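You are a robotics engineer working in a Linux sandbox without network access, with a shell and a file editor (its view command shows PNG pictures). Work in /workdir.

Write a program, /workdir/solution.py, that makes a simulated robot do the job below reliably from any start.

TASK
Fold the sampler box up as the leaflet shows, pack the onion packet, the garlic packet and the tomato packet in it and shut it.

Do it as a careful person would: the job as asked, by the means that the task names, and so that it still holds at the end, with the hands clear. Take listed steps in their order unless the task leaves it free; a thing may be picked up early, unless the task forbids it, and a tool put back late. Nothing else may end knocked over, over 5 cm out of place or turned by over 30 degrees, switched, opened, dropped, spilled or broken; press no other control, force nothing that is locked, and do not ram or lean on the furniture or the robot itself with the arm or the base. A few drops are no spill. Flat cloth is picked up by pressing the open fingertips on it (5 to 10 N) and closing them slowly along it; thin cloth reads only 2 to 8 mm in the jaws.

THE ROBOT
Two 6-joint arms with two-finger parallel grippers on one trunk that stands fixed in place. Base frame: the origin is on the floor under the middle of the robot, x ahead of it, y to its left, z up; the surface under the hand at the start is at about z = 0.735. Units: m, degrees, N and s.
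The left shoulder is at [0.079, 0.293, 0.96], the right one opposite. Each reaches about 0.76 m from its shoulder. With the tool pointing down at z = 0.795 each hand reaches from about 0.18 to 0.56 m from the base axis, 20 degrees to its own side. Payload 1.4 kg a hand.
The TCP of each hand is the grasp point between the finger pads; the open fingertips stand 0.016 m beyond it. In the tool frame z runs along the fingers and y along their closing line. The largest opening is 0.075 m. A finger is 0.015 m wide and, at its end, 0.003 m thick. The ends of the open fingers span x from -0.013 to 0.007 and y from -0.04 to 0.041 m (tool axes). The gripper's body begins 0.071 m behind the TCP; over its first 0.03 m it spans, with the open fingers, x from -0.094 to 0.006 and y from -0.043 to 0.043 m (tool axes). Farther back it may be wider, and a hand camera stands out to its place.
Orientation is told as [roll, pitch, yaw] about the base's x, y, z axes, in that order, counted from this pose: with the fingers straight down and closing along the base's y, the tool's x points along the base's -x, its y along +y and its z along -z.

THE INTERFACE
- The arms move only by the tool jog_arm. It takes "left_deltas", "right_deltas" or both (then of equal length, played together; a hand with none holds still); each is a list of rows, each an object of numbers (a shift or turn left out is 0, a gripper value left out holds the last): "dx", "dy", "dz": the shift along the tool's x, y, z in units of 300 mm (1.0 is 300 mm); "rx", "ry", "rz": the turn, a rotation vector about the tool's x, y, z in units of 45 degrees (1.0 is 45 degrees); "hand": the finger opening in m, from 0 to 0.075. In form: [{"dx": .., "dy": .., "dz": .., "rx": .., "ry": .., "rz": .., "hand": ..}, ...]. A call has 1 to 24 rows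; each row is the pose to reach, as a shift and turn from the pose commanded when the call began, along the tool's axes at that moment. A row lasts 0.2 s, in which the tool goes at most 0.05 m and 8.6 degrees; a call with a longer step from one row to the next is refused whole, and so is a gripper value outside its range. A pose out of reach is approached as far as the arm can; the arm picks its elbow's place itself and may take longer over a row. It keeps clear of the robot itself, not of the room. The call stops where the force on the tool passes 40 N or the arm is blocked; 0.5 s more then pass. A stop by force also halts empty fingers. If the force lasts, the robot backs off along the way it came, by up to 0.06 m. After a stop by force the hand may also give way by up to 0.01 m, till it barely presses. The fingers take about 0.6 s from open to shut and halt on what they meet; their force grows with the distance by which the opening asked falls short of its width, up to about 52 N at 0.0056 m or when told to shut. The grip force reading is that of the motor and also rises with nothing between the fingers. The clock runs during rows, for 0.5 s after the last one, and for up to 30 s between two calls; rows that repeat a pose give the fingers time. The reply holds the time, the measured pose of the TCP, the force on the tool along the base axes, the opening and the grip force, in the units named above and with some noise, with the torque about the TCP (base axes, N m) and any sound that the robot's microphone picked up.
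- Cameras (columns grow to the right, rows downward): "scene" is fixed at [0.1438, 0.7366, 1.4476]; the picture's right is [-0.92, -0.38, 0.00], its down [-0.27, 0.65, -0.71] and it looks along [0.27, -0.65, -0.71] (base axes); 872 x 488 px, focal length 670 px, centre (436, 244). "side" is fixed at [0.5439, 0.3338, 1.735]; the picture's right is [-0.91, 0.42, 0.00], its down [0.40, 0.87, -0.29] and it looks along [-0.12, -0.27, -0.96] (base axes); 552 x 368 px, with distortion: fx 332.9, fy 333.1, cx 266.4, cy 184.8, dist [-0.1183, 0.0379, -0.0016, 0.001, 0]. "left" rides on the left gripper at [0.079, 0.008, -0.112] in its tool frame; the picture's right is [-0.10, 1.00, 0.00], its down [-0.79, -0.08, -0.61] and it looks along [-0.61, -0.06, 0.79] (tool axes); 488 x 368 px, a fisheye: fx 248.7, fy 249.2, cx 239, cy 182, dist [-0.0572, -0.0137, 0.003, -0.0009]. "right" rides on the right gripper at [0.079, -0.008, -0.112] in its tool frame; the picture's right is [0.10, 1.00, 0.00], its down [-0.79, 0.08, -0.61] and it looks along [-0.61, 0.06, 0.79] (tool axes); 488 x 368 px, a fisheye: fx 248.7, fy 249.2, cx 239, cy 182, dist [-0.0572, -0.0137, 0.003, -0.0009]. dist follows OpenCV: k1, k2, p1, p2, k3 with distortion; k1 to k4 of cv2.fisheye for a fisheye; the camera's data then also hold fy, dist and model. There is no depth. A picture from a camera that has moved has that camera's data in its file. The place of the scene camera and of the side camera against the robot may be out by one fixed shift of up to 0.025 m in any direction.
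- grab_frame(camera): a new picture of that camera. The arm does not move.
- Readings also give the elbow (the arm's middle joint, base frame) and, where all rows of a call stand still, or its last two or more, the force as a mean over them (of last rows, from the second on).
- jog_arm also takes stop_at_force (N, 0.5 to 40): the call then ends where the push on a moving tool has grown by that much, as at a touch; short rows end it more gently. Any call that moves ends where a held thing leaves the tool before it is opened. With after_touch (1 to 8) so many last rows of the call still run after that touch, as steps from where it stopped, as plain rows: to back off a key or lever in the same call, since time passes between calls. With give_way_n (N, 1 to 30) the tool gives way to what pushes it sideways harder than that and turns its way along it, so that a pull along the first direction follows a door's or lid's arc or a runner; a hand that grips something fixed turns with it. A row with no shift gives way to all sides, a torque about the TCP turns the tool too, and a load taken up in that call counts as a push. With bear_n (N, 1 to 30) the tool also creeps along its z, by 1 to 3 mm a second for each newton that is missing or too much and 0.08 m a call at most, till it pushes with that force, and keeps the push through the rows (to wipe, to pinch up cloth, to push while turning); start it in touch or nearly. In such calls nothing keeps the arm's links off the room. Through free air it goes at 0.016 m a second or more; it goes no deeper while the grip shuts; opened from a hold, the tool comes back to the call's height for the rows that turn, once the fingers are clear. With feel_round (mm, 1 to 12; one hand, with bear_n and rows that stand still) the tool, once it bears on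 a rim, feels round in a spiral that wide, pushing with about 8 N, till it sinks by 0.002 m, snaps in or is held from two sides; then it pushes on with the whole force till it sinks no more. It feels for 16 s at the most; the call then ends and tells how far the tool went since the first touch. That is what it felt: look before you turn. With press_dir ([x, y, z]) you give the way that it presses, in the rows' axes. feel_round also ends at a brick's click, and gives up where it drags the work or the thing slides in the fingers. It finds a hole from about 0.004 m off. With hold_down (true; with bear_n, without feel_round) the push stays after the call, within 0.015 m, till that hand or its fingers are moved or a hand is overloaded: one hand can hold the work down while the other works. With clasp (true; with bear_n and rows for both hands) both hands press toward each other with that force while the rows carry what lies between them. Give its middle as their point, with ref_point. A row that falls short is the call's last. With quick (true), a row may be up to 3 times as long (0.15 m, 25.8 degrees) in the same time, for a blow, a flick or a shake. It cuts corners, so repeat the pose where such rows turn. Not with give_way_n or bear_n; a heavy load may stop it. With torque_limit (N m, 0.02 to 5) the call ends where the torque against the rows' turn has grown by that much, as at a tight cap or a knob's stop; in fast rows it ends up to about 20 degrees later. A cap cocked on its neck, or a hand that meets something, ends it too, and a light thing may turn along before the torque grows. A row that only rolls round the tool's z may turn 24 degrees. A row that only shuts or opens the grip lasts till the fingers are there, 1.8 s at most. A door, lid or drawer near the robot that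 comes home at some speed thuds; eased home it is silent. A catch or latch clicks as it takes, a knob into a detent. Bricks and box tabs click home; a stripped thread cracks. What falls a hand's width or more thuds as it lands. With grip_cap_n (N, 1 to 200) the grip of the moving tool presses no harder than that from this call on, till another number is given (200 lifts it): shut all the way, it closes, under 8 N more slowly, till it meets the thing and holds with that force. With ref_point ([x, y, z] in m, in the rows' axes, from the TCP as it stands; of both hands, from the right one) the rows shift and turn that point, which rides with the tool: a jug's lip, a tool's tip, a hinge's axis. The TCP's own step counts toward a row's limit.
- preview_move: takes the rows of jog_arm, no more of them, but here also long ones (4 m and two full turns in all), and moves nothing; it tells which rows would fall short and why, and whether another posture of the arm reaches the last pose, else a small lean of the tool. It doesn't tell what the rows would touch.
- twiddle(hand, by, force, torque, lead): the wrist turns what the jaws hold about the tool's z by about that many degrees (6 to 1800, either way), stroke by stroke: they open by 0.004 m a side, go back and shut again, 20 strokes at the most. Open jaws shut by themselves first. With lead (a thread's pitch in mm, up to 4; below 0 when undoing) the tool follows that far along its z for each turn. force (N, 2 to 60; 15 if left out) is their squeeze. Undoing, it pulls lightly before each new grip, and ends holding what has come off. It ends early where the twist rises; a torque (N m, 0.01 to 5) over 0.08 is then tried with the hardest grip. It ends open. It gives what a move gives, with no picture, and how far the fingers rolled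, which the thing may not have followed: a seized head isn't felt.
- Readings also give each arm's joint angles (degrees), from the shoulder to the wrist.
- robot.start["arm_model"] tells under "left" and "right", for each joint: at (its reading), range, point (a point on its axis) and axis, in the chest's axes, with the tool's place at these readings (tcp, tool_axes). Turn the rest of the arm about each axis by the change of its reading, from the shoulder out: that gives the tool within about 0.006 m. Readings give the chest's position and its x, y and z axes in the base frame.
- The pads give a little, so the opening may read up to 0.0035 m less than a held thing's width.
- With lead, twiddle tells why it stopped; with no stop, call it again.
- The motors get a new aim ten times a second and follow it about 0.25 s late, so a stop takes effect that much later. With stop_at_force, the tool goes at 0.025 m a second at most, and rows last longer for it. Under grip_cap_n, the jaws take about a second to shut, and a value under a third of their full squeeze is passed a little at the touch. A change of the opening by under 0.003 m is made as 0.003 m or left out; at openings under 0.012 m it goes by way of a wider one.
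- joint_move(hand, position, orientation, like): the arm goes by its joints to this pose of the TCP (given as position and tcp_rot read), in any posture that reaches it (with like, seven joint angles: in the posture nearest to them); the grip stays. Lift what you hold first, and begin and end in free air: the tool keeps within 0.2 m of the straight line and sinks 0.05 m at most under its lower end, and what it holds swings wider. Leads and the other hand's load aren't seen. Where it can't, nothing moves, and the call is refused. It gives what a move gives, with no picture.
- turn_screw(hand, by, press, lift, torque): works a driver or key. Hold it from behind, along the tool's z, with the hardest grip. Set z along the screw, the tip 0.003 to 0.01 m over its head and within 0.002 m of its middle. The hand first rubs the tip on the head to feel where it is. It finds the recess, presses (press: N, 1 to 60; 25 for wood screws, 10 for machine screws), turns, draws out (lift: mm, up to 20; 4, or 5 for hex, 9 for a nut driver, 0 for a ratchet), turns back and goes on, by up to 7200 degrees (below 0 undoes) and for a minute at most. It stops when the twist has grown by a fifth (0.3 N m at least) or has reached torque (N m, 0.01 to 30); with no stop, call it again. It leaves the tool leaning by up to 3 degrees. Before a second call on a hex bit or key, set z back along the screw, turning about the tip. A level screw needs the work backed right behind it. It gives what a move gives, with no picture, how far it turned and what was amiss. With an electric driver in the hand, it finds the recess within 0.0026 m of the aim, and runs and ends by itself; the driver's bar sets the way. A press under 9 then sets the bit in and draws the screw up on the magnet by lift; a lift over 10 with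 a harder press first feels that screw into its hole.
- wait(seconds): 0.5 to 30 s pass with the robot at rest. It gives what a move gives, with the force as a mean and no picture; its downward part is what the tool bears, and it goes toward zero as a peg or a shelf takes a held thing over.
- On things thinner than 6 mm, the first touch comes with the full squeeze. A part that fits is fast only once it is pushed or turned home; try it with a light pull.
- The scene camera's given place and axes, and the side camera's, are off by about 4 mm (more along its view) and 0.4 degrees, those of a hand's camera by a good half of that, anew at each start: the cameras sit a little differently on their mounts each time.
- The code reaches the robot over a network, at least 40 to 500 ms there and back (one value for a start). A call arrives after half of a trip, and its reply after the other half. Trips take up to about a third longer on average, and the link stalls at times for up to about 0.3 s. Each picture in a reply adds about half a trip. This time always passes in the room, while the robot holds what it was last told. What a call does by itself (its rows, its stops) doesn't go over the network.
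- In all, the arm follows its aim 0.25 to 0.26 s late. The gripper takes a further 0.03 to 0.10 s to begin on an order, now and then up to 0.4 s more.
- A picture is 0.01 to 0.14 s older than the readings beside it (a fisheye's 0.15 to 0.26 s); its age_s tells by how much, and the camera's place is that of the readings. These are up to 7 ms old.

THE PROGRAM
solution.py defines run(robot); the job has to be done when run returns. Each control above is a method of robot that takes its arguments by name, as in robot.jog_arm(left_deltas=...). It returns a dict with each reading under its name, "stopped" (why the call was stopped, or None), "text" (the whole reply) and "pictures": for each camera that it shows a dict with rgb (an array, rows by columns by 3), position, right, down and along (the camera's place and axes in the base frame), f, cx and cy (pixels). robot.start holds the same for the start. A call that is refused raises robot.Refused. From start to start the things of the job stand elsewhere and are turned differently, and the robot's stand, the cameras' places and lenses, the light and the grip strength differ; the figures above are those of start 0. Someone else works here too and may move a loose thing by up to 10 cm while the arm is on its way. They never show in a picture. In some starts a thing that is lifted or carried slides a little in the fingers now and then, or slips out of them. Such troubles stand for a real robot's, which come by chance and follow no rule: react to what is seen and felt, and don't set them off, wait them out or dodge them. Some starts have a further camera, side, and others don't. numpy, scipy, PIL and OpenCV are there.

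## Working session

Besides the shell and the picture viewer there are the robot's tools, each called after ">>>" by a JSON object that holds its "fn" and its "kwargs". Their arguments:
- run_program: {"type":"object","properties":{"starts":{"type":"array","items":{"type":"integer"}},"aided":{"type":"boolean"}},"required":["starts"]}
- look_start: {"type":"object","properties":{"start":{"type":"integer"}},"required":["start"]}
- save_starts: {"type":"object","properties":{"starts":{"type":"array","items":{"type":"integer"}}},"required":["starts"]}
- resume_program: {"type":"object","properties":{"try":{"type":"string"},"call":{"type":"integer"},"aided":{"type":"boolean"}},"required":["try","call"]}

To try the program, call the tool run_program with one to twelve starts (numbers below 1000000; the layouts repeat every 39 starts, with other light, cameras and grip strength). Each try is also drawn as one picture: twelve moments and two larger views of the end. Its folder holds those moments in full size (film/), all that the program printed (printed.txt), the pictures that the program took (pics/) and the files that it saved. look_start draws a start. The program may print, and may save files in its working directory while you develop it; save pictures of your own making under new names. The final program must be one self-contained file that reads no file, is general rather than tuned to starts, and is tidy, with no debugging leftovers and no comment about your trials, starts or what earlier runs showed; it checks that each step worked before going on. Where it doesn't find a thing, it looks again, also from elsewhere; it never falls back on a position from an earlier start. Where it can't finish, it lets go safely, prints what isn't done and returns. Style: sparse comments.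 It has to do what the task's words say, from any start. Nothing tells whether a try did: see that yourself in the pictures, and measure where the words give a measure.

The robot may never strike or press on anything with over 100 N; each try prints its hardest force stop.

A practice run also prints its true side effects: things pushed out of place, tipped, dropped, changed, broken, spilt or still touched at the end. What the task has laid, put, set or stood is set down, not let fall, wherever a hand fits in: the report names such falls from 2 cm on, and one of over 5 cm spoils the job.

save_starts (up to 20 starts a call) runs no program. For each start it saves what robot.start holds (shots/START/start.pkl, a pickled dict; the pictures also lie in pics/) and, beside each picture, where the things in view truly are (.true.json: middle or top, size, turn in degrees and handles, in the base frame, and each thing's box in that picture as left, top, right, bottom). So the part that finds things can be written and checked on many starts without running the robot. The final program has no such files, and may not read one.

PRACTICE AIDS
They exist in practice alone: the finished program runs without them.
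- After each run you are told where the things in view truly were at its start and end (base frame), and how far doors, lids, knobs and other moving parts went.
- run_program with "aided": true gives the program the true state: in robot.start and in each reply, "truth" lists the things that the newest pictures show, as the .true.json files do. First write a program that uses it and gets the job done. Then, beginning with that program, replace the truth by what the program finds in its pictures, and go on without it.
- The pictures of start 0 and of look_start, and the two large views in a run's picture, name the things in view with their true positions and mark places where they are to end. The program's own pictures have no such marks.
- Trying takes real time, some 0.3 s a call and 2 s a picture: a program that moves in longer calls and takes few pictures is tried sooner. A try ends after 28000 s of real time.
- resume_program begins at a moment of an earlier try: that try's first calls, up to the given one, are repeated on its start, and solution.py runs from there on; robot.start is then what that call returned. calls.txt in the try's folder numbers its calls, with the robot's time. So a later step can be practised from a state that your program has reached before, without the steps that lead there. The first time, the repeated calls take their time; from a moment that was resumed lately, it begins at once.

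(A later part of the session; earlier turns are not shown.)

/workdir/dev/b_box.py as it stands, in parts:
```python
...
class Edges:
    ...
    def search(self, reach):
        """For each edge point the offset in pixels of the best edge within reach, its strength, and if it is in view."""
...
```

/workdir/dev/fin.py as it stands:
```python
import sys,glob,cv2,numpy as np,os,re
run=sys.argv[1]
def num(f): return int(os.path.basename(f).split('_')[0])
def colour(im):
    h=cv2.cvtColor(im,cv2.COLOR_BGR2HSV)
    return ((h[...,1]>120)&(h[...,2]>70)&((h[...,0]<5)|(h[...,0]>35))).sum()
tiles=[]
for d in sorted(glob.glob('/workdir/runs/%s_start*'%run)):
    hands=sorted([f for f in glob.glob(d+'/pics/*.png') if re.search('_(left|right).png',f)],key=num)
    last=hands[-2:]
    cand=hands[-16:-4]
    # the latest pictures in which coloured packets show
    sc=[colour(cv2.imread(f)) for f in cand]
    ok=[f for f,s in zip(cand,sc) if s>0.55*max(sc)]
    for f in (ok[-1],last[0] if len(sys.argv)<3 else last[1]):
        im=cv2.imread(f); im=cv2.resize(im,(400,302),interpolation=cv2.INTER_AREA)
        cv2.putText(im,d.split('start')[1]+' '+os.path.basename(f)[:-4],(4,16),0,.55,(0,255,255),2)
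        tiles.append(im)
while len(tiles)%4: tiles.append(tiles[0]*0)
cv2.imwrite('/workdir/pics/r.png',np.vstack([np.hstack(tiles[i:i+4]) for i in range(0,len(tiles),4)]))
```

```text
truly, at the start (base frame, m): sampler box middle [0.403, 0.273, 0.736], turned -97.0 degrees; onion packet middle [0.522, -0.003, 0.751], turned -138.0 degrees; sampler box inside top [0.404, 0.273, 0.738], turned -97.0 degrees; garlic packet middle [0.46, -0.065, 0.751], turned -135.0 degrees; tomato packet middle [0.398, -0.128, 0.751], turned -132.0 degrees; sampler box front wall middle [0.31, 0.284, 0.736], turned to -0.0 degrees (shut 90.0, open 0.0); sampler box wall top middle [0.284, 0.287, 0.736], turned to -0.0 degrees (shut 90.0, open 0.0); sampler box inner wall middle [0.258, 0.29, 0.736], turned to -0.0 degrees (shut 90.0, open 0.0); sampler box right front ear middle [0.295, 0.165, 0.736], turned to -0.0 degrees (shut 90.0, open 0.0); sampler box right side middle [0.389, 0.154, 0.736], turned to 0.0 degrees (shut 90.0, open 0.0); sampler box left front ear middle [0.322, 0.403, 0.736], turned to -0.0 degrees (shut 90.0, open 0.0); sampler box left side middle [0.416, 0.392, 0.736], turned to 0.0 degrees (shut 90.0, open 0.0); sampler box back wall middle [0.495, 0.262, 0.736], turned to -0.0 degrees (shut 90.0, open 0.0); sampler box right back ear middle [0.48, 0.143, 0.736], turned to 0.0 degrees (shut 90.0, open 0.0); sampler box left back ear middle [0.508, 0.382, 0.736], turned to 0.0 degrees (shut 90.0, open 0.0); sampler box lid middle [0.582, 0.252, 0.736], turned to -0.0 degrees (shut 90.0, open 0.0)
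truly, at the end (base frame, m): sampler box inside top [0.364, 0.12, 0.738], turned 26.0 degrees; sampler box back wall middle [0.335, 0.182, 0.76], turned to 87.5 degrees (shut 90.0, open 0.0); sampler box lid middle [0.362, 0.125, 0.78], turned to 95.4 degrees (shut 90.0, open 0.0); sampler box right lid wing middle [0.445, 0.163, 0.762], turned to 92.1 degrees (shut 90.0, open 0.0); sampler box right side middle [0.452, 0.161, 0.76], turned to 89.7 degrees (shut 90.0, open 0.0); sampler box left lid wing middle [0.282, 0.084, 0.763], turned to 96.4 degrees (shut 90.0, open 0.0); sampler box left side middle [0.278, 0.077, 0.76], turned to 89.7 degrees (shut 90.0, open 0.0); sampler box wall top middle [0.394, 0.059, 0.784], turned to 84.8 degrees (shut 90.0, open 0.0); sampler box lid flap middle [0.39, 0.067, 0.758], turned to 84.2 degrees (shut 90.0, open 0.0); sampler box inner wall middle [0.392, 0.063, 0.761], turned to 94.3 degrees (shut 90.0, open 0.0); sampler box front wall middle [0.395, 0.056, 0.76], turned to 89.4 degrees (shut 90.0, open 0.0); packet tray middle [0.459, -0.065, 0.74], turned 135.0 degrees
truly, parts that move: sampler box front wall turns from 90 (shut) to 0 (open) degrees: -0 at the start, -1.8 to 94.8 on the way, 89.4 at the end; sampler box wall top turns from 90 (shut) to 0 (open) degrees: -0 at the start, -0.4 to 87.4 on the way, 84.8 at the end; sampler box inner wall turns from 90 (shut) to 0 (open) degrees: -0 at the start, -10.5 to 124.8 on the way, 94.3 at the end; sampler box right front ear turns from 90 (shut) to 0 (open) degrees: -0 at the start, -27.3 to 124 on the way, 89.6 at the end; sampler box right side turns from 90 (shut) to 0 (open) degrees: 0 at the start, 0 to 148.1 on the way, 89.7 at the end; sampler box left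 front ear turns from 90 (shut) to 0 (open) degrees: -0 at the start, -4.1 to 121.8 on the way, 89.6 at the end; sampler box left side turns from 90 (shut) to 0 (open) degrees: 0 at the start, 0 to 137.5 on the way, 89.7 at the end; sampler box back wall turns from 90 (shut) to 0 (open) degrees: -0 at the start, -2.2 to 90.6 on the way, 87.5 at the end
The box is folded, packed and shut.

start 500049: the program ran to its end; ended at 1808 s after 1175 calls; force stops 1, the hardest at 40 N; side effects: none; picture: runs/124_start500049/film.png
truly, at the start (base frame, m): sampler box middle [0.373, 0.094, 0.736], turned -61.0 degrees; onion packet middle [0.348, -0.154, 0.751], turned -7.0 degrees; sampler box inside top [0.374, 0.095, 0.738], turned -61.0 degrees; garlic packet middle [0.435, -0.161, 0.751], turned -4.0 degrees; tomato packet middle [0.523, -0.167, 0.751], turned -1.0 degrees; sampler box front wall middle [0.292, 0.049, 0.736], turned to -0.0 degrees (shut 90.0, open 0.0); packet tray middle [0.435, -0.161, 0.74], turned -94.0 degrees; sampler box wall top middle [0.268, 0.036, 0.736], turned to -0.0 degrees (shut 90.0, open 0.0); sampler box inner wall middle [0.245, 0.023, 0.736], turned to -0.0 degrees (shut 90.0, open 0.0); sampler box left front ear middle [0.232, 0.153, 0.736], turned to -0.0 degrees (shut 90.0, open 0.0); sampler box left side middle [0.315, 0.199, 0.736], turned to 0.0 degrees (shut 90.0, open 0.0); sampler box back wall middle [0.454, 0.139, 0.736], turned to -0.0 degrees (shut 90.0, open 0.0); sampler box right front ear middle [0.348, -0.057, 0.736], turned to -0.0 degrees (shut 90.0, open 0.0); sampler box right side middle [0.431, -0.011, 0.736], turned to 0.0 degrees (shut 90.0, open 0.0); sampler box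 left back ear middle [0.395, 0.244, 0.736], turned to 0.0 degrees (shut 90.0, open 0.0); sampler box right back ear middle [0.512, 0.034, 0.736], turned to 0.0 degrees (shut 90.0, open 0.0)
truly, at the end (base frame, m): sampler box middle [0.311, 0.103, 0.736], turned -18.0 degrees; sampler box inside top [0.312, 0.104, 0.738], turned -18.0 degrees; sampler box left back ear middle [0.265, 0.187, 0.76], turned to 89.5 degrees (shut 90.0, open 0.0); sampler box back wall middle [0.333, 0.169, 0.76], turned to 87.5 degrees (shut 90.0, open 0.0); sampler box lid middle [0.314, 0.109, 0.78], turned to 95.3 degrees (shut 90.0, open 0.0); sampler box left lid wing middle [0.225, 0.136, 0.763], turned to 87.8 degrees (shut 90.0, open 0.0); sampler box left side middle [0.22, 0.133, 0.76], turned to 89.7 degrees (shut 90.0, open 0.0); packet tray middle [0.435, -0.163, 0.74], turned -93.0 degrees; sampler box wall top middle [0.291, 0.04, 0.783], turned to 91.5 degrees (shut 90.0, open 0.0); sampler box right side middle [0.402, 0.073, 0.76], turned to 91.3 degrees (shut 90.0, open 0.0); sampler box inner wall middle [0.292, 0.044, 0.76], turned to 87.7 degrees (shut 90.0, open 0.0); sampler box front wall middle [0.29, 0.037, 0.76], turned to 89.4 degrees (shut 90.0, open 0.0)
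truly, parts that move: sampler box front wall turns from 90 (shut) to 0 (open) degrees: -0 at the start, -5.7 to 94.2 on the way, 89.4 at the end; sampler box wall top turns from 90 (shut) to 0 (open) degrees: -0 at the start, -0.4 to 118.5 on the way, 91.5 at the end; sampler box inner wall turns from 90 (shut) to 0 (open) degrees: -0 at the start, -7.1 to 110.5 on the way, 87.7 at the end; sampler box left front ear turns from 90 (shut) to 0 (open) degrees: -0 at the start, -2.3 to 124.9 on the way, 89.6 at the end; sampler box left side turns from 90 (shut) to 0 (open) degrees: 0 at the start, 0 to 136.2 on the way, 89.7 at the end; sampler box back wall turns from 90 (shut) to 0 (open) degrees: -0 at the start, -2.7 to 90.6 on the way, 87.5 at the end; sampler box right front ear turns from 90 (shut) to 0 (open) degrees: -0 at the start, -4 to 125.1 on the way, 89.6 at the end; sampler box right side turns from 90 (shut) to 0 (open) degrees: 0 at the start, 0 to 137.5 on the way, 91.3 at the end
The box is folded, packed and shut.

start 500052: the program ran to its end; ended at 1641 s after 1117 calls; force stops 1, the hardest at 40 N; side effects: none; picture: runs/124_start500052/film.png
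truly, at the start (base frame, m): sampler box middle [0.381, 0.175, 0.736], turned -82.0 degrees; onion packet middle [0.384, -0.046, 0.751], turned -97.0 degrees; sampler box inside top [0.383, 0.175, 0.738], turned -82.0 degrees; garlic packet middle [0.378, -0.134, 0.751], turned -94.0 degrees; tomato packet middle [0.373, -0.222, 0.751], turned -91.0 degrees; packet tray middle [0.378, -0.134, 0.74], turned 176.0 degrees; sampler box front wall middle [0.289, 0.162, 0.736], turned to -0.0 degrees (shut 90.0, open 0.0); sampler box wall top middle [0.262, 0.158, 0.736], turned to -0.0 degrees (shut 90.0, open 0.0); sampler box inner wall middle [0.236, 0.154, 0.736], turned to -0.0 degrees (shut 90.0, open 0.0); sampler box right front ear middle [0.304, 0.042, 0.736], turned to -0.0 degrees (shut 90.0, open 0.0); sampler box right side middle [0.398, 0.055, 0.736], turned to 0.0 degrees (shut 90.0, open 0.0); sampler box left front ear middle [0.27, 0.28, 0.736], turned to -0.0 degrees (shut 90.0, open 0.0); sampler box left side middle [0.364, 0.294, 0.736], turned to 0.0 degrees (shut 90.0, open 0.0); sampler box back wall middle [0.473, 0.187, 0.736], turned to -0.0 degrees (shut 90.0, open 0.0); sampler box right back ear middle [0.489, 0.069, 0.736], turned to 0.0 degrees (shut 90.0, open 0.0); sampler box left back ear middle [0.456, 0.306, 0.736], turned to 0.0 degrees (shut 90.0, open 0.0)
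truly, at the end (base frame, m): sampler box inside top [0.312, 0.122, 0.738], turned -2.0 degrees; sampler box back wall middle [0.314, 0.191, 0.76], turned to 87.5 degrees (shut 90.0, open 0.0); sampler box lid middle [0.312, 0.128, 0.78], turned to 95.4 degrees (shut 90.0, open 0.0); sampler box left lid wing middle [0.22, 0.129, 0.762], turned to 90.4 degrees (shut 90.0, open 0.0); sampler box left side middle [0.215, 0.124, 0.76], turned to 89.7 degrees (shut 90.0, open 0.0); packet tray middle [0.378, -0.134, 0.74], turned 176.0 degrees; sampler box right side middle [0.408, 0.117, 0.76], turned to 89.7 degrees (shut 90.0, open 0.0); sampler box wall top middle [0.309, 0.055, 0.783], turned to 91.2 degrees (shut 90.0, open 0.0); sampler box inner wall middle [0.309, 0.059, 0.76], turned to 88.0 degrees (shut 90.0, open 0.0); sampler box front wall middle [0.309, 0.051, 0.76], turned to 89.4 degrees (shut 90.0, open 0.0)
truly, parts that move: sampler box front wall turns from 90 (shut) to 0 (open) degrees: -0 at the start, -0.1 to 92.6 on the way, 89.4 at the end; sampler box wall top turns from 90 (shut) to 0 (open) degrees: -0 at the start, -0.1 to 120.6 on the way, 91.2 at the end; sampler box inner wall turns from 90 (shut) to 0 (open) degrees: -0 at the start, -7.2 to 109.1 on the way, 88 at the end; sampler box right front ear turns from 90 (shut) to 0 (open) degrees: -0 at the start, -10.1 to 123.5 on the way, 89.6 at the end; sampler box right side turns from 90 (shut) to 0 (open) degrees: 0 at the start, 0 to 141.1 on the way, 89.7 at the end; sampler box left front ear turns from 90 (shut) to 0 (open) degrees: -0 at the start, -6.4 to 124.2 on the way, 89.6 at the end; sampler box left side turns from 90 (shut) to 0 (open) degrees: 0 at the start, 0 to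 139 on the way, 89.7 at the end; sampler box back wall turns from 90 (shut) to 0 (open) degrees: -0 at the start, -2 to 90.6 on the way, 87.5 at the end
The box is folded, packed and shut.
```

```bash
cd /workdir/runs; for d in 124_*; do echo "$d: $(cat $d/printed.txt | tail -2 | cut -c1-200)"; done; cd ../dev; python3 fin.py 124
```

```text
124_start500019: The box is folded, packed and shut.
124_start500022: The box is folded, packed and shut.
124_start500025: The box is folded, packed and shut.
124_start500028: The box is folded, packed and shut.
124_start500031: The box is folded, packed and shut.
124_start500034: The box is folded, packed and shut.
124_start500037: The box is folded, packed and shut.
124_start500040: The box is folded, packed and shut.
124_start500043: The box is folded, packed and shut.
124_start500046: The box is folded, packed and shut.
124_start500049: The box is folded, packed and shut.
124_start500052: The box is folded, packed and shut.
```

View /workdir/pics/r.png

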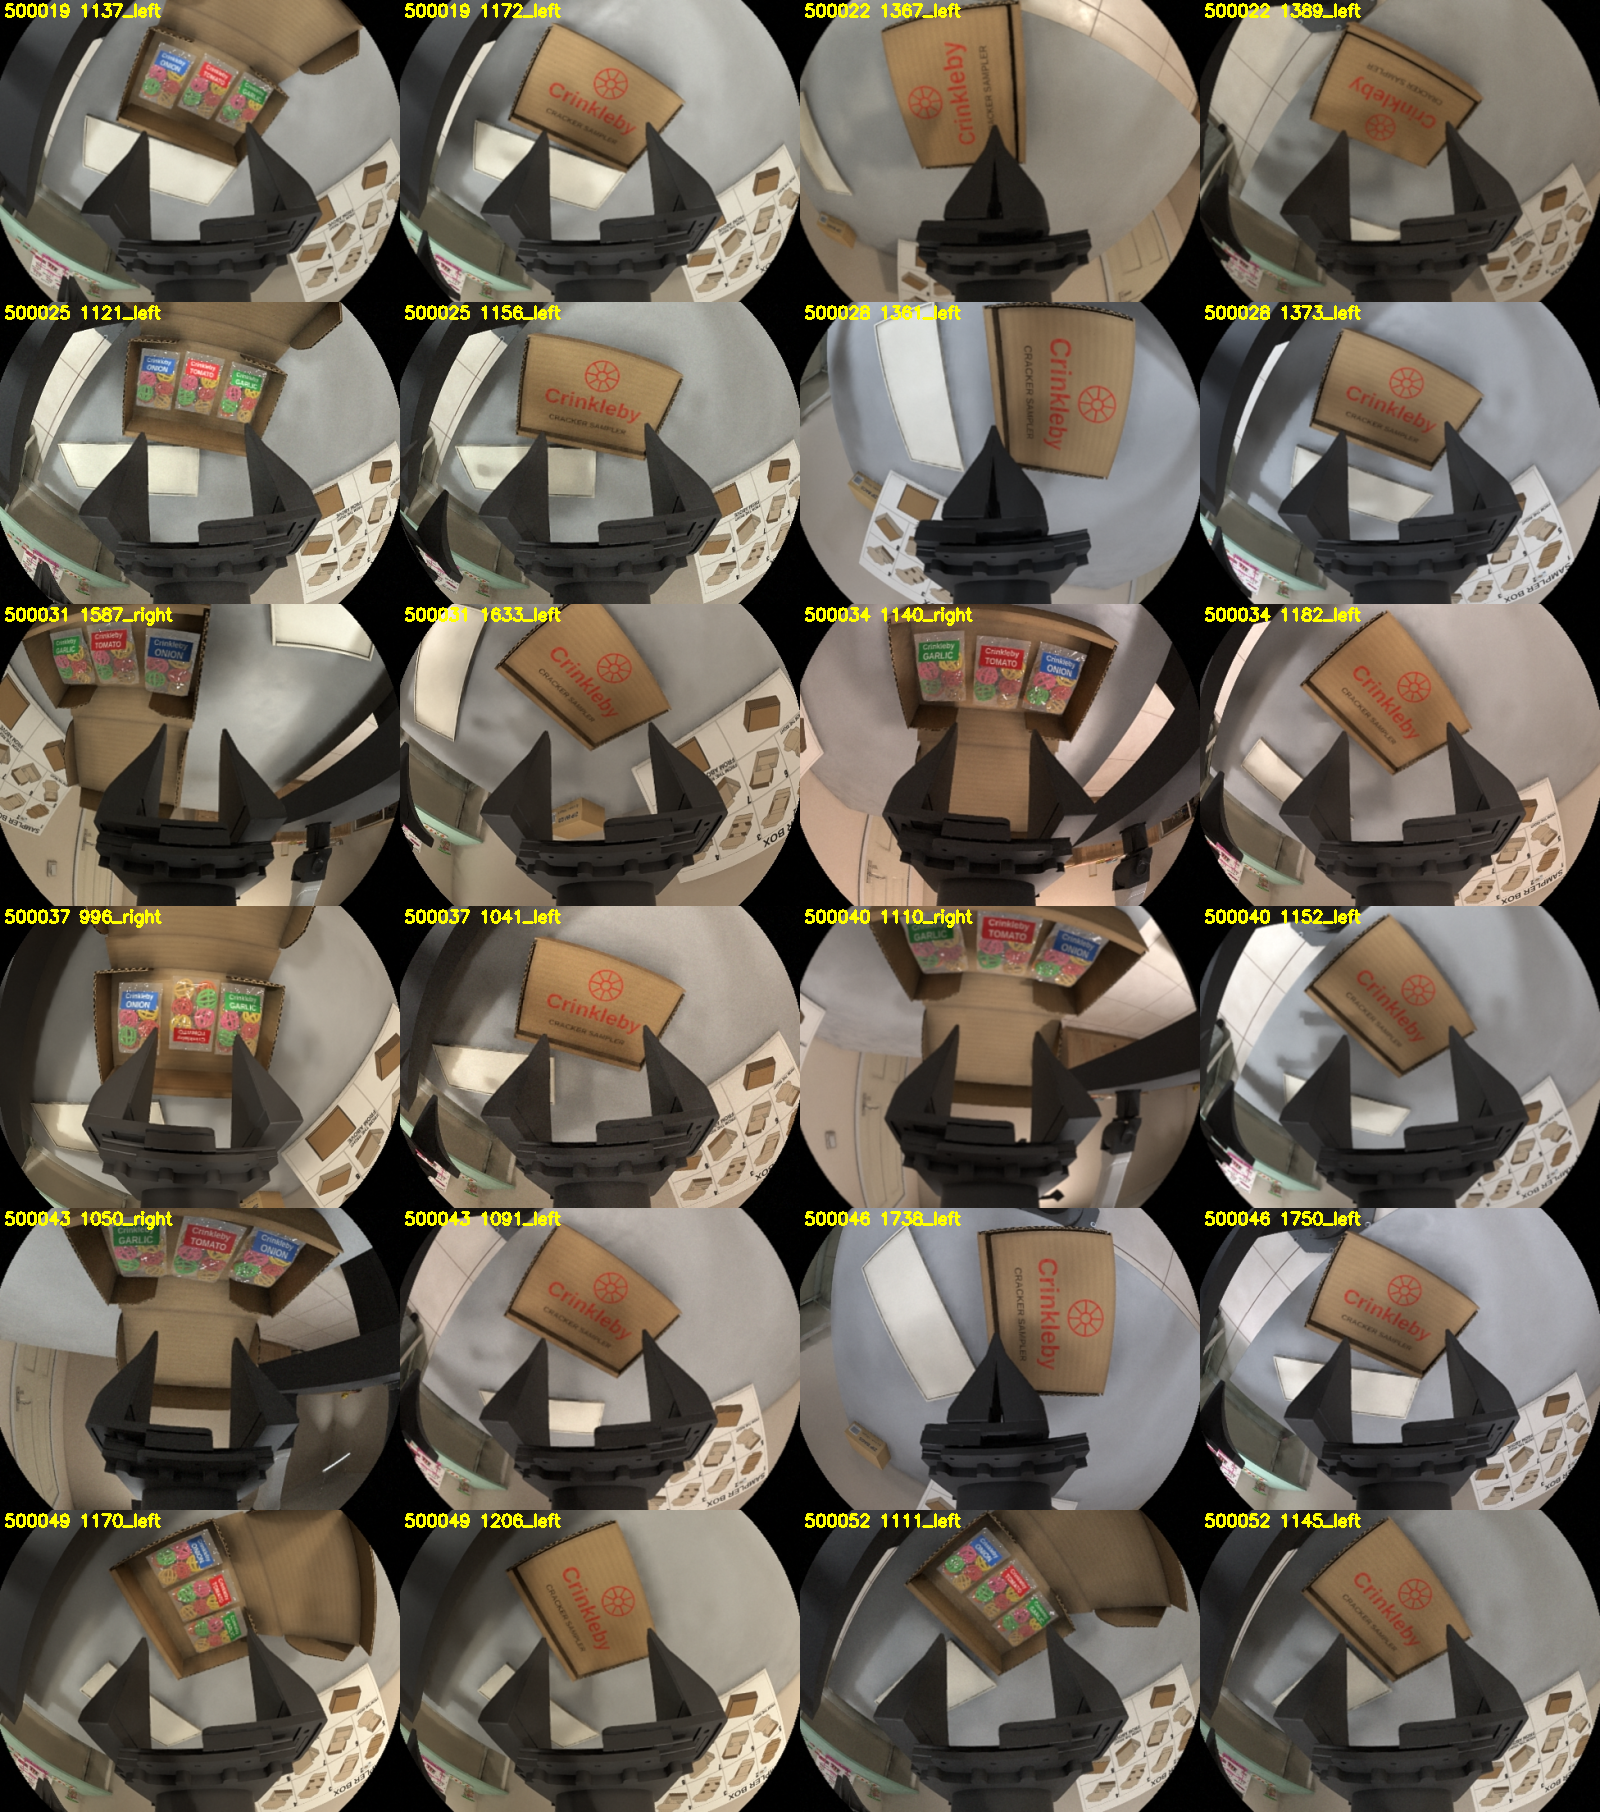

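```bash
cd /workdir/dev; cat fin.py
```

```text
import sys,glob,cv2,numpy as np,os,re
run=sys.argv[1]
def num(f): return int(os.path.basename(f).split('_')[0])
def colour(im):
    h=cv2.cvtColor(im,cv2.COLOR_BGR2HSV)
    return ((h[...,1]>120)&(h[...,2]>70)&((h[...,0]<5)|(h[...,0]>35))).sum()
tiles=[]
for d in sorted(glob.glob('/workdir/runs/%s_start*'%run)):
    hands=sorted([f for f in glob.glob(d+'/pics/*.png') if re.search('_(left|right).png',f)],key=num)
    last=hands[-2:]
    cand=hands[-16:-4]
    # the latest pictures in which coloured packets show
    sc=[colour(cv2.imread(f)) for f in cand]
    ok=[f for f,s in zip(cand,sc) if s>0.55*max(sc)]
    for f in (ok[-1],last[0] if len(sys.argv)<3 else last[1]):
        im=cv2.imread(f); im=cv2.resize(im,(400,302),interpolation=cv2.INTER_AREA)
        cv2.putText(im,d.split('start')[1]+' '+os.path.basename(f)[:-4],(4,16),0,.55,(0,255,255),2)
        tiles.append(im)
while len(tiles)%4: tiles.append(tiles[0]*0)
cv2.imwrite('/workdir/pics/r.png',np.vstack([np.hstack(tiles[i:i+4]) for i in range(0,len(tiles),4)]))
```

```bash
cd /workdir/dev; cat > fin2.py <<'E'
import sys,glob,cv2,numpy as np,os,re
def num(f): return int(os.path.basename(f).split('_')[0])
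def blue(im):
    h=cv2.cvtColor(im,cv2.COLOR_BGR2HSV)
    m=(h[...,1]>110)&(h[...,2]>60)
    return min((m&(h[...,0]>100)&(h[...,0]<120)).sum(),(m&(h[...,0]>50)&(h[...,0]<80)).sum())
tiles=[]
for d in sorted(sum((glob.glob('/workdir/runs/'+a) for a in sys.argv[1:]),[])):
    hands=sorted([f for f in glob.glob(d+'/pics/*.png') if re.search('_(left|right).png',f)],key=num)
    cand=hands[-45:]
    sc=[blue(cv2.imread(f)) for f in cand]
    ok=[f for f,s in zip(cand,sc) if s>0.3*max(sc)]
    for f in (ok[-1],hands[-2]):
        im=cv2.imread(f); im=cv2.resize(im,(400,302),interpolation=cv2.INTER_AREA)
        cv2.putText(im,d.split('start')[1]+' '+os.path.basename(f)[:-4],(4,16),0,.55,(0,255,255),2)
        tiles.append(im)
while len(tiles)%4: tiles.append(tiles[0]*0)
cv2.imwrite('/workdir/pics/r.png',np.vstack([np.hstack(tiles[i:i+4]) for i in range(0,len(tiles),4)]))
E
python3 fin2.py 124_start500022 124_start500028 124_start500046; cd ../runs; for d in 124_start5000{28,43,49,52}; do echo $d; grep -n -i "force" $d/calls.txt | grep -i "stop\|limit" | cut -c1-220; done
```

```text
124_start500028
124_start500043
124_start500049
124_start500052
```

View /workdir/pics/r.png

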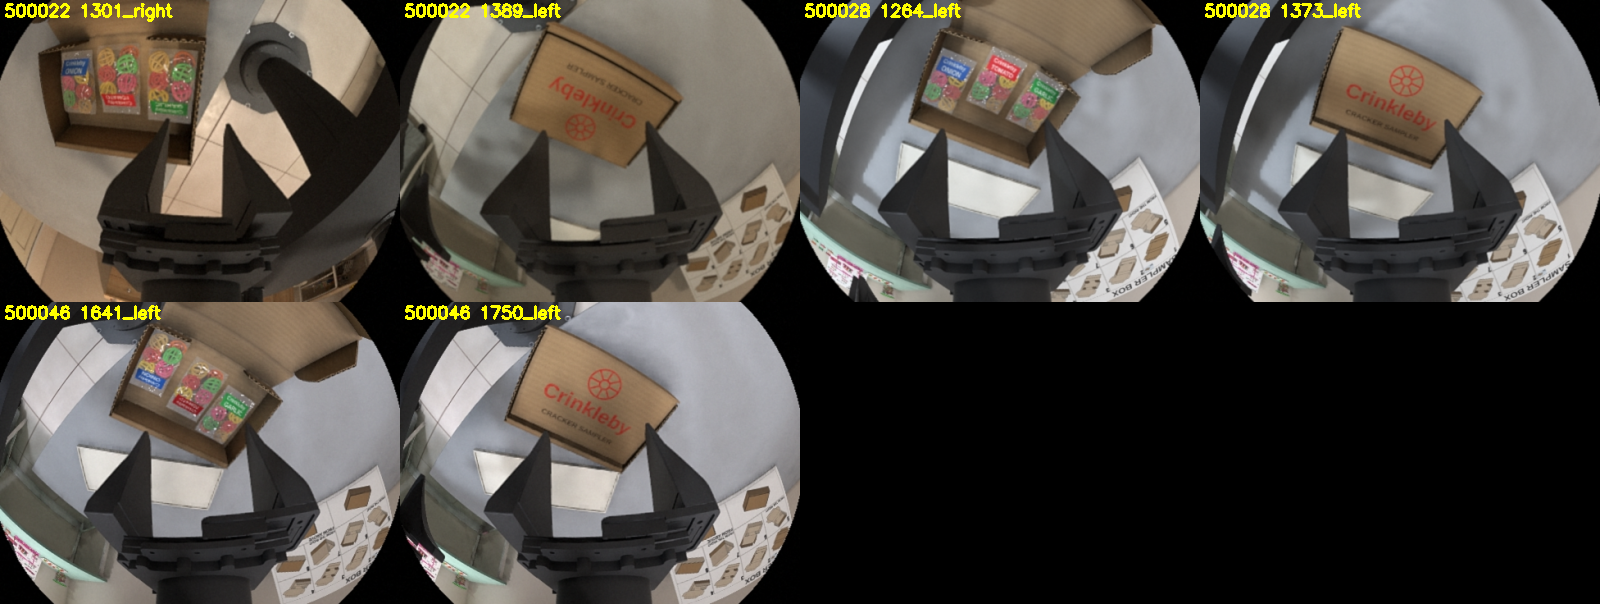

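>>> {"fn": "run_program", "kwargs": {"starts": [600016,600019,600022,600025,600028,600031,600034,600037,600040,600043,600046,600049]}}

```text
start 600016: the program ran to its end; ended at 2506 s after 1682 calls; force stops 0; side effects: sb onion was dropped, not set down; onion packet was let fall 8 cm into its place; picture: runs/125_start600016/film.png
truly, at the start (base frame, m): sampler box middle [0.348, 0.194, 0.736], turned -11.0 degrees; onion packet middle [0.515, -0.013, 0.751], turned -111.0 degrees; sampler box inside top [0.348, 0.195, 0.738], turned -11.0 degrees; garlic packet middle [0.488, -0.097, 0.751], turned -108.0 degrees; tomato packet middle [0.461, -0.18, 0.751], turned -105.0 degrees; sampler box back wall middle [0.365, 0.285, 0.736], turned to -0.0 degrees (shut 90.0, open 0.0); sampler box left side middle [0.23, 0.217, 0.736], turned to 0.0 degrees (shut 90.0, open 0.0); sampler box left back ear middle [0.247, 0.307, 0.736], turned to 0.0 degrees (shut 90.0, open 0.0); sampler box front wall middle [0.33, 0.102, 0.736], turned to -0.0 degrees (shut 90.0, open 0.0); sampler box right side middle [0.466, 0.171, 0.736], turned to 0.0 degrees (shut 90.0, open 0.0); sampler box wall top middle [0.325, 0.076, 0.736], turned to -0.0 degrees (shut 90.0, open 0.0); sampler box left front ear middle [0.212, 0.123, 0.736], turned to -0.0 degrees (shut 90.0, open 0.0); sampler box lid middle [0.382, 0.37, 0.736], turned to -0.0 degrees (shut 90.0, open 0.0); sampler box right back ear middle [0.483, 0.261, 0.736], turned to 0.0 degrees (shut 90.0, open 0.0); sampler box inner wall middle [0.32, 0.05, 0.736], turned to 0.0 degrees (shut 90.0, open 0.0); sampler box left lid wing middle [0.275, 0.394, 0.736], turned to 0.0 degrees (shut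 90.0, open 0.0)
truly, at the end (base frame, m): sampler box middle [0.342, 0.104, 0.736], turned 20.0 degrees; sampler box inside top [0.342, 0.106, 0.738], turned 20.0 degrees; sampler box back wall middle [0.318, 0.17, 0.76], turned to 87.5 degrees (shut 90.0, open 0.0); sampler box lid middle [0.34, 0.111, 0.78], turned to 95.2 degrees (shut 90.0, open 0.0); sampler box right side middle [0.433, 0.137, 0.76], turned to 89.7 degrees (shut 90.0, open 0.0); sampler box left lid wing middle [0.255, 0.078, 0.763], turned to 91.7 degrees (shut 90.0, open 0.0); sampler box left side middle [0.252, 0.071, 0.76], turned to 90.2 degrees (shut 90.0, open 0.0); sampler box wall top middle [0.365, 0.042, 0.783], turned to 93.5 degrees (shut 90.0, open 0.0); sampler box lid flap middle [0.362, 0.05, 0.758], turned to 84.4 degrees (shut 90.0, open 0.0); sampler box inner wall middle [0.364, 0.046, 0.76], turned to 85.6 degrees (shut 90.0, open 0.0); sampler box front wall middle [0.366, 0.039, 0.76], turned to 89.4 degrees (shut 90.0, open 0.0); packet tray middle [0.488, -0.097, 0.74], turned 162.0 degrees
truly, parts that move: sampler box back wall turns from 90 (shut) to 0 (open) degrees: -0 at the start, -5.3 to 90.6 on the way, 87.5 at the end; sampler box left side turns from 90 (shut) to 0 (open) degrees: 0 at the start, 0 to 143.6 on the way, 90.2 at the end; sampler box left back ear turns from 90 (shut) to 0 (open) degrees: 0 at the start, -15.9 to 163.3 on the way, 89.4 at the end; sampler box front wall turns from 90 (shut) to 0 (open) degrees: -0 at the start, -4.2 to 92.8 on the way, 89.4 at the end; sampler box right side turns from 90 (shut) to 0 (open) degrees: 0 at the start, 0 to 146.3 on the way, 89.7 at the end; sampler box wall top turns from 90 (shut) to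 0 (open) degrees: -0 at the start, -0.1 to 116.3 on the way, 93.5 at the end; sampler box left front ear turns from 90 (shut) to 0 (open) degrees: -0 at the start, -15.6 to 124.8 on the way, 89.6 at the end; sampler box lid turns from 90 (shut) to 0 (open) degrees: -0 at the start, -1.2 to 95.4 on the way, 95.2 at the end
The box is folded, packed and shut.

start 600019: the program ran to its end; ended at 1675 s after 1070 calls; force stops 0; side effects: none; picture: runs/125_start600019/film.png
truly, at the start (base frame, m): sampler box middle [0.376, 0.166, 0.736], turned -103.0 degrees; onion packet middle [0.359, -0.12, 0.751], turned -35.0 degrees; sampler box inside top [0.378, 0.166, 0.738], turned -103.0 degrees; garlic packet middle [0.433, -0.167, 0.751], turned -32.0 degrees; tomato packet middle [0.508, -0.213, 0.751], turned -29.0 degrees; sampler box right side middle [0.349, 0.049, 0.736], turned to 0.0 degrees (shut 90.0, open 0.0); sampler box right front ear middle [0.257, 0.07, 0.736], turned to -0.0 degrees (shut 90.0, open 0.0); sampler box front wall middle [0.286, 0.187, 0.736], turned to -0.0 degrees (shut 90.0, open 0.0); sampler box wall top middle [0.259, 0.193, 0.736], turned to -0.0 degrees (shut 90.0, open 0.0); sampler box inner wall middle [0.234, 0.199, 0.736], turned to -0.0 degrees (shut 90.0, open 0.0); sampler box right back ear middle [0.439, 0.029, 0.736], turned to 0.0 degrees (shut 90.0, open 0.0); sampler box back wall middle [0.467, 0.146, 0.736], turned to -0.0 degrees (shut 90.0, open 0.0); sampler box left side middle [0.403, 0.284, 0.736], turned to 0.0 degrees (shut 90.0, open 0.0); packet tray middle [0.433, -0.167, 0.74], turned -122.0 degrees; sampler box left front ear middle [0.31, 0.304, 0.736], turned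 to -0.0 degrees (shut 90.0, open 0.0); sampler box right lid wing middle [0.53, 0.019, 0.736], turned to 0.0 degrees (shut 90.0, open 0.0)
truly, at the end (base frame, m): sampler box inside top [0.315, 0.122, 0.738], turned -2.0 degrees; sampler box back wall middle [0.316, 0.19, 0.76], turned to 87.5 degrees (shut 90.0, open 0.0); sampler box left back ear middle [0.246, 0.188, 0.76], turned to 89.5 degrees (shut 90.0, open 0.0); sampler box lid middle [0.315, 0.127, 0.781], turned to 95.0 degrees (shut 90.0, open 0.0); sampler box left lid wing middle [0.222, 0.127, 0.763], turned to 88.0 degrees (shut 90.0, open 0.0); sampler box left side middle [0.218, 0.123, 0.76], turned to 90.3 degrees (shut 90.0, open 0.0); sampler box right lid wing middle [0.405, 0.122, 0.763], turned to 93.6 degrees (shut 90.0, open 0.0); packet tray middle [0.433, -0.166, 0.74], turned -122.0 degrees; sampler box right side middle [0.411, 0.117, 0.76], turned to 89.7 degrees (shut 90.0, open 0.0); sampler box wall top middle [0.313, 0.054, 0.784], turned to 90.0 degrees (shut 90.0, open 0.0); sampler box inner wall middle [0.313, 0.058, 0.76], turned to 89.1 degrees (shut 90.0, open 0.0); sampler box front wall middle [0.313, 0.051, 0.76], turned to 89.4 degrees (shut 90.0, open 0.0)
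truly, parts that move: sampler box right side turns from 90 (shut) to 0 (open) degrees: 0 at the start, 0 to 146.9 on the way, 89.7 at the end; sampler box right front ear turns from 90 (shut) to 0 (open) degrees: -0 at the start, -24 to 123.1 on the way, 89.6 at the end; sampler box front wall turns from 90 (shut) to 0 (open) degrees: -0 at the start, -0.2 to 91.7 on the way, 89.4 at the end; sampler box wall top turns from 90 (shut) to 0 (open) degrees: -0 at the start, -0 to 111.4 on the way, 90 at the end; sampler box inner wall turns from 90 (shut) to 0 (open) degrees: -0 at the start, -3.1 to 110.8 on the way, 89.1 at the end; sampler box right back ear turns from 90 (shut) to 0 (open) degrees: 0 at the start, -24.3 to 166.2 on the way, 89.4 at the end; sampler box back wall turns from 90 (shut) to 0 (open) degrees: -0 at the start, -1.5 to 90.6 on the way, 87.5 at the end; sampler box left side turns from 90 (shut) to 0 (open) degrees: 0 at the start, 0 to 139.4 on the way, 90.3 at the end
The box is folded, packed and shut.

start 600022: the program ran to its end; ended at 1867 s after 1104 calls; force stops 0; side effects: none; picture: runs/125_start600022/film.png
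truly, at the start (base frame, m): sampler box middle [0.417, 0.075, 0.736], turned -94.0 degrees; onion packet middle [0.438, -0.274, 0.751], turned 18.0 degrees; sampler box inside top [0.419, 0.075, 0.738], turned -94.0 degrees; garlic packet middle [0.52, -0.243, 0.751], turned 21.0 degrees; tomato packet middle [0.602, -0.212, 0.751], turned 24.0 degrees; sampler box front wall middle [0.325, 0.082, 0.736], turned to -0.0 degrees (shut 90.0, open 0.0); sampler box wall top middle [0.298, 0.084, 0.736], turned to -0.0 degrees (shut 90.0, open 0.0); sampler box inner wall middle [0.271, 0.086, 0.736], turned to 0.0 degrees (shut 90.0, open 0.0); sampler box left front ear middle [0.331, 0.202, 0.736], turned to -0.0 degrees (shut 90.0, open 0.0); sampler box right front ear middle [0.314, -0.038, 0.736], turned to -0.0 degrees (shut 90.0, open 0.0); sampler box left side middle [0.426, 0.195, 0.736], turned to 0.0 degrees (shut 90.0, open 0.0); sampler box right side middle [0.408, -0.045, 0.736], turned to 0.0 degrees (shut 90.0, open 0.0); sampler box back wall middle [0.51, 0.068, 0.736], turned to -0.0 degrees (shut 90.0, open 0.0); packet tray middle [0.52, -0.243, 0.74], turned -69.0 degrees; sampler box left back ear middle [0.518, 0.188, 0.736], turned to 0.0 degrees (shut 90.0, open 0.0); sampler box right back ear middle [0.5, -0.051, 0.736], turned to 0.0 degrees (shut 90.0, open 0.0)
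truly, at the end (base frame, m): sampler box middle [0.34, 0.083, 0.736], turned -1.0 degrees; sampler box inside top [0.34, 0.085, 0.738], turned -1.0 degrees; sampler box left back ear middle [0.272, 0.15, 0.76], turned to 89.4 degrees (shut 90.0, open 0.0); sampler box back wall middle [0.342, 0.153, 0.76], turned to 87.5 degrees (shut 90.0, open 0.0); sampler box lid middle [0.34, 0.09, 0.78], turned to 95.4 degrees (shut 90.0, open 0.0); sampler box left lid wing middle [0.249, 0.09, 0.762], turned to 91.6 degrees (shut 90.0, open 0.0); packet tray middle [0.52, -0.243, 0.74], turned -69.0 degrees; sampler box left side middle [0.244, 0.085, 0.76], turned to 90.0 degrees (shut 90.0, open 0.0); sampler box right side middle [0.437, 0.081, 0.76], turned to 89.7 degrees (shut 90.0, open 0.0); sampler box wall top middle [0.339, 0.017, 0.784], turned to 90.5 degrees (shut 90.0, open 0.0); sampler box inner wall middle [0.339, 0.021, 0.76], turned to 88.7 degrees (shut 90.0, open 0.0); sampler box front wall middle [0.339, 0.013, 0.76], turned to 89.4 degrees (shut 90.0, open 0.0)
truly, parts that move: sampler box front wall turns from 90 (shut) to 0 (open) degrees: -0 at the start, -2.8 to 93.1 on the way, 89.4 at the end; sampler box wall top turns from 90 (shut) to 0 (open) degrees: -0 at the start, -0.5 to 111.8 on the way, 90.5 at the end; sampler box inner wall turns from 90 (shut) to 0 (open) degrees: 0 at the start, -7.2 to 109 on the way, 88.7 at the end; sampler box left front ear turns from 90 (shut) to 0 (open) degrees: -0 at the start, -8.9 to 124.9 on the way, 89.6 at the end; sampler box right front ear turns from 90 (shut) to 0 (open) degrees: -0 at the start, -23.7 to 125.4 on the way, 89.6 at the end; sampler box left side turns from 90 (shut) to 0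 (open) degrees: 0 at the start, 0 to 140.5 on the way, 90 at the end; sampler box right side turns from 90 (shut) to 0 (open) degrees: 0 at the start, 0 to 146.9 on the way, 89.7 at the end; sampler box back wall turns from 90 (shut) to 0 (open) degrees: -0 at the start, -2.4 to 90.6 on the way, 87.5 at the end
The box is folded, packed and shut.

start 600025: the program ran to its end; ended at 1505 s after 1009 calls; force stops 0; side effects: none; picture: runs/125_start600025/film.png
truly, at the start (base frame, m): sampler box middle [0.534, 0.25, 0.736], turned 38.0 degrees; onion packet middle [0.376, -0.172, 0.751], turned 27.0 degrees; sampler box inside top [0.533, 0.251, 0.738], turned 38.0 degrees; garlic packet middle [0.452, -0.127, 0.751], turned 30.0 degrees; tomato packet middle [0.528, -0.083, 0.751], turned 33.0 degrees; sampler box left back ear middle [0.383, 0.248, 0.736], turned to 0.0 degrees (shut 90.0, open 0.0); sampler box left side middle [0.44, 0.175, 0.736], turned to 0.0 degrees (shut 90.0, open 0.0); sampler box left lid wing middle [0.335, 0.325, 0.736], turned to 0.0 degrees (shut 90.0, open 0.0); sampler box left front ear middle [0.499, 0.101, 0.736], turned to -0.0 degrees (shut 90.0, open 0.0); sampler box back wall middle [0.477, 0.323, 0.736], turned to -0.0 degrees (shut 90.0, open 0.0); sampler box lid middle [0.422, 0.391, 0.736], turned to -0.0 degrees (shut 90.0, open 0.0); sampler box front wall middle [0.592, 0.177, 0.736], turned to -0.0 degrees (shut 90.0, open 0.0); sampler box wall top middle [0.609, 0.156, 0.736], turned to -0.0 degrees (shut 90.0, open 0.0); packet tray middle [0.452, -0.127, 0.74], turned -60.0 degrees; sampler box lid flap middle [0.371, 0.456, 0.736], turned to 0.0 degrees (shut 90.0, open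 0.0); sampler box inner wall middle [0.625, 0.136, 0.736], turned to 0.0 degrees (shut 90.0, open 0.0)
truly, at the end (base frame, m): sampler box inside top [0.31, 0.087, 0.738], turned -3.0 degrees; sampler box back wall middle [0.313, 0.156, 0.76], turned to 87.5 degrees (shut 90.0, open 0.0); sampler box lid middle [0.311, 0.093, 0.78], turned to 95.2 degrees (shut 90.0, open 0.0); sampler box left lid wing middle [0.22, 0.095, 0.763], turned to 95.3 degrees (shut 90.0, open 0.0); sampler box left side middle [0.214, 0.09, 0.76], turned to 90.5 degrees (shut 90.0, open 0.0); sampler box right side middle [0.407, 0.081, 0.76], turned to 90.2 degrees (shut 90.0, open 0.0); packet tray middle [0.452, -0.127, 0.74], turned -60.0 degrees; sampler box wall top middle [0.307, 0.02, 0.784], turned to 90.5 degrees (shut 90.0, open 0.0); sampler box inner wall middle [0.308, 0.023, 0.76], turned to 88.6 degrees (shut 90.0, open 0.0); sampler box front wall middle [0.307, 0.016, 0.76], turned to 89.4 degrees (shut 90.0, open 0.0)
truly, parts that move: sampler box left back ear turns from 90 (shut) to 0 (open) degrees: 0 at the start, -5.6 to 159.4 on the way, 89.4 at the end; sampler box left side turns from 90 (shut) to 0 (open) degrees: 0 at the start, 0 to 138.4 on the way, 90.5 at the end; sampler box left lid wing turns from 90 (shut) to 0 (open) degrees: 0 at the start, 0 to 163.3 on the way, 95.3 at the end; sampler box left front ear turns from 90 (shut) to 0 (open) degrees: -0 at the start, -5.5 to 124.1 on the way, 89.6 at the end; sampler box back wall turns from 90 (shut) to 0 (open) degrees: -0 at the start, -2.1 to 90.6 on the way, 87.5 at the end; sampler box lid turns from 90 (shut) to 0 (open) degrees: -0 at the start, -0.5 to 95.2 on the way, 95.2 at the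 end; sampler box front wall turns from 90 (shut) to 0 (open) degrees: -0 at the start, -4.3 to 93 on the way, 89.4 at the end; sampler box wall top turns from 90 (shut) to 0 (open) degrees: -0 at the start, -0.2 to 117.1 on the way, 90.5 at the end
The box is folded, packed and shut.

start 600028: the program ran to its end; ended at 1534 s after 1083 calls; force stops 1, the hardest at 42 N; side effects: none; picture: runs/125_start600028/film.png
truly, at the start (base frame, m): sampler box middle [0.424, 0.087, 0.736], turned 21.0 degrees; onion packet middle [0.509, -0.307, 0.751], turned 50.0 degrees; sampler box inside top [0.423, 0.089, 0.738], turned 21.0 degrees; garlic packet middle [0.562, -0.237, 0.751], turned 53.0 degrees; tomato packet middle [0.615, -0.166, 0.751], turned 56.0 degrees; sampler box left side middle [0.312, 0.044, 0.736], turned to 0.0 degrees (shut 90.0, open 0.0); sampler box left back ear middle [0.279, 0.13, 0.736], turned to 0.0 degrees (shut 90.0, open 0.0); sampler box left front ear middle [0.346, -0.045, 0.736], turned to -0.0 degrees (shut 90.0, open 0.0); sampler box left lid wing middle [0.255, 0.218, 0.736], turned to 0.0 degrees (shut 90.0, open 0.0); sampler box back wall middle [0.39, 0.174, 0.736], turned to -0.0 degrees (shut 90.0, open 0.0); sampler box front wall middle [0.457, 0.0, 0.736], turned to -0.0 degrees (shut 90.0, open 0.0); sampler box lid middle [0.359, 0.255, 0.736], turned to -0.0 degrees (shut 90.0, open 0.0); sampler box wall top middle [0.467, -0.025, 0.736], turned to -0.0 degrees (shut 90.0, open 0.0); sampler box inner wall middle [0.476, -0.049, 0.736], turned to -0.0 degrees (shut 90.0, open 0.0); sampler box lid flap middle [0.329, 0.333, 0.736], turned to 0.0 degrees (shut 90.0, open 0.0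); sampler box right side middle [0.536, 0.13, 0.736], turned to 0.0 degrees (shut 90.0, open 0.0)
truly, at the end (base frame, m): sampler box inside top [0.418, 0.125, 0.738], turned 18.0 degrees; sampler box back wall middle [0.397, 0.191, 0.76], turned to 87.5 degrees (shut 90.0, open 0.0); sampler box lid middle [0.417, 0.131, 0.78], turned to 95.4 degrees (shut 90.0, open 0.0); sampler box left lid wing middle [0.331, 0.101, 0.762], turned to 94.6 degrees (shut 90.0, open 0.0); sampler box left side middle [0.327, 0.094, 0.76], turned to 89.7 degrees (shut 90.0, open 0.0); sampler box right lid wing middle [0.504, 0.156, 0.762], turned to 93.7 degrees (shut 90.0, open 0.0); sampler box right side middle [0.511, 0.153, 0.76], turned to 89.7 degrees (shut 90.0, open 0.0); sampler box wall top middle [0.439, 0.061, 0.784], turned to 90.1 degrees (shut 90.0, open 0.0); packet tray middle [0.562, -0.237, 0.74], turned -37.0 degrees; sampler box lid flap middle [0.436, 0.069, 0.758], turned to 84.2 degrees (shut 90.0, open 0.0); sampler box inner wall middle [0.438, 0.065, 0.76], turned to 89.1 degrees (shut 90.0, open 0.0); sampler box front wall middle [0.44, 0.058, 0.76], turned to 89.4 degrees (shut 90.0, open 0.0)
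truly, parts that move: sampler box left side turns from 90 (shut) to 0 (open) degrees: 0 at the start, 0 to 138.7 on the way, 89.7 at the end; sampler box left back ear turns from 90 (shut) to 0 (open) degrees: 0 at the start, -6.1 to 169.6 on the way, 89.4 at the end; sampler box left front ear turns from 90 (shut) to 0 (open) degrees: -0 at the start, -5.9 to 123.9 on the way, 89.6 at the end; sampler box left lid wing turns from 90 (shut) to 0 (open) degrees: 0 at the start, 0 to 164.7 on the way, 94.6 at the end; sampler box back wall turns from 90 (shut) to 0 (open) degrees: -0 at the start, -5.2 to 90.6 on the way, 87.5 at the end; sampler box front wall turns from 90 (shut) to 0 (open) degrees: -0 at the start, -7 to 94.5 on the way, 89.4 at the end; sampler box lid turns from 90 (shut) to 0 (open) degrees: -0 at the start, -1 to 95.4 on the way, 95.4 at the end; sampler box wall top turns from 90 (shut) to 0 (open) degrees: -0 at the start, -0.3 to 111.1 on the way, 90.1 at the end
The box is folded, packed and shut.

start 600031: the program ran to its end; ended at 2110 s after 1222 calls; force stops 0; side effects: none; picture: runs/125_start600031/film.png
truly, at the start (base frame, m): sampler box middle [0.358, 0.203, 0.736], turned -120.0 degrees; onion packet middle [0.322, -0.136, 0.751], turned 11.0 degrees; sampler box inside top [0.36, 0.202, 0.738], turned -120.0 degrees; garlic packet middle [0.408, -0.115, 0.751], turned 14.0 degrees; tomato packet middle [0.493, -0.094, 0.751], turned 17.0 degrees; sampler box front wall middle [0.278, 0.25, 0.736], turned to -0.0 degrees (shut 90.0, open 0.0); sampler box back wall middle [0.438, 0.156, 0.736], turned to -0.0 degrees (shut 90.0, open 0.0); sampler box left side middle [0.419, 0.306, 0.736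], turned to 0.0 degrees (shut 90.0, open 0.0); sampler box wall top middle [0.255, 0.263, 0.736], turned to -0.0 degrees (shut 90.0, open 0.0); sampler box left back ear middle [0.498, 0.259, 0.736], turned to 0.0 degrees (shut 90.0, open 0.0); sampler box left front ear middle [0.337, 0.354, 0.736], turned to -0.0 degrees (shut 90.0, open 0.0); sampler box right side middle [0.297, 0.099, 0.736], turned to 0.0 degrees (shut 90.0, open 0.0); sampler box inner wall middle [0.232, 0.277, 0.736], turned to 0.0 degrees (shut 90.0, open 0.0); sampler box right back ear middle [0.377, 0.052, 0.736], turned to 0.0 degrees (shut 90.0, open 0.0); sampler box right front ear middle [0.216, 0.147, 0.736], turned to -0.0 degrees (shut 90.0, open 0.0); sampler box lid middle [0.514, 0.111, 0.736], turned to -0.0 degrees (shut 90.0, open 0.0)
truly, at the end (base frame, m): sampler box middle [0.35, 0.106, 0.736], turned -19.0 degrees; sampler box inside top [0.35, 0.107, 0.738], turned -19.0 degrees; sampler box back wall middle [0.373, 0.172, 0.76], turned to 87.5 degrees (shut 90.0, open 0.0); sampler box left lid wing middle [0.266, 0.14, 0.762], turned to 94.2 degrees (shut 90.0, open 0.0); sampler box left side middle [0.259, 0.138, 0.76], turned to 89.7 degrees (shut 90.0, open 0.0); sampler box lid middle [0.352, 0.112, 0.78], turned to 95.4 degrees (shut 90.0, open 0.0); packet tray middle [0.408, -0.118, 0.74], turned -77.0 degrees; sampler box wall top middle [0.328, 0.043, 0.784], turned to 90.4 degrees (shut 90.0, open 0.0); sampler box lid flap middle [0.331, 0.051, 0.758], turned to 84.2 degrees (shut 90.0, open 0.0); sampler box inner wall middle [0.329, 0.047, 0.76], turned to 88.8 degrees (shut 90.0, open 0.0); sampler box front wall middle [0.327, 0.04, 0.76], turned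 to 89.4 degrees (shut 90.0, open 0.0); sampler box right side middle [0.441, 0.074, 0.76], turned to 89.7 degrees (shut 90.0, open 0.0)
truly, parts that move: sampler box front wall turns from 90 (shut) to 0 (open) degrees: -0 at the start, -1.8 to 94.7 on the way, 89.4 at the end; sampler box back wall turns from 90 (shut) to 0 (open) degrees: -0 at the start, -1.3 to 90.6 on the way, 87.5 at the end; sampler box left side turns from 90 (shut) to 0 (open) degrees: 0 at the start, 0 to 136.4 on the way, 89.7 at the end; sampler box wall top turns from 90 (shut) to 0 (open) degrees: -0 at the start, -0.5 to 108.4 on the way, 90.4 at the end; sampler box left back ear turns from 90 (shut) to 0 (open) degrees: 0 at the start, -2.7 to 165.3 on the way, 89.5 at the end; sampler box left front ear turns from 90 (shut) to 0 (open) degrees: -0 at the start, -2.6 to 125.2 on the way, 89.6 at the end; sampler box right side turns from 90 (shut) to 0 (open) degrees: 0 at the start, 0 to 139.2 on the way, 89.7 at the end; sampler box inner wall turns from 90 (shut) to 0 (open) degrees: 0 at the start, -8.3 to 110.5 on the way, 88.8 at the end
The box is folded, packed and shut.

start 600034: the program ran to its end; ended at 2856 s after 1732 calls; force stops 0; side effects: none; picture: runs/125_start600034/film.png
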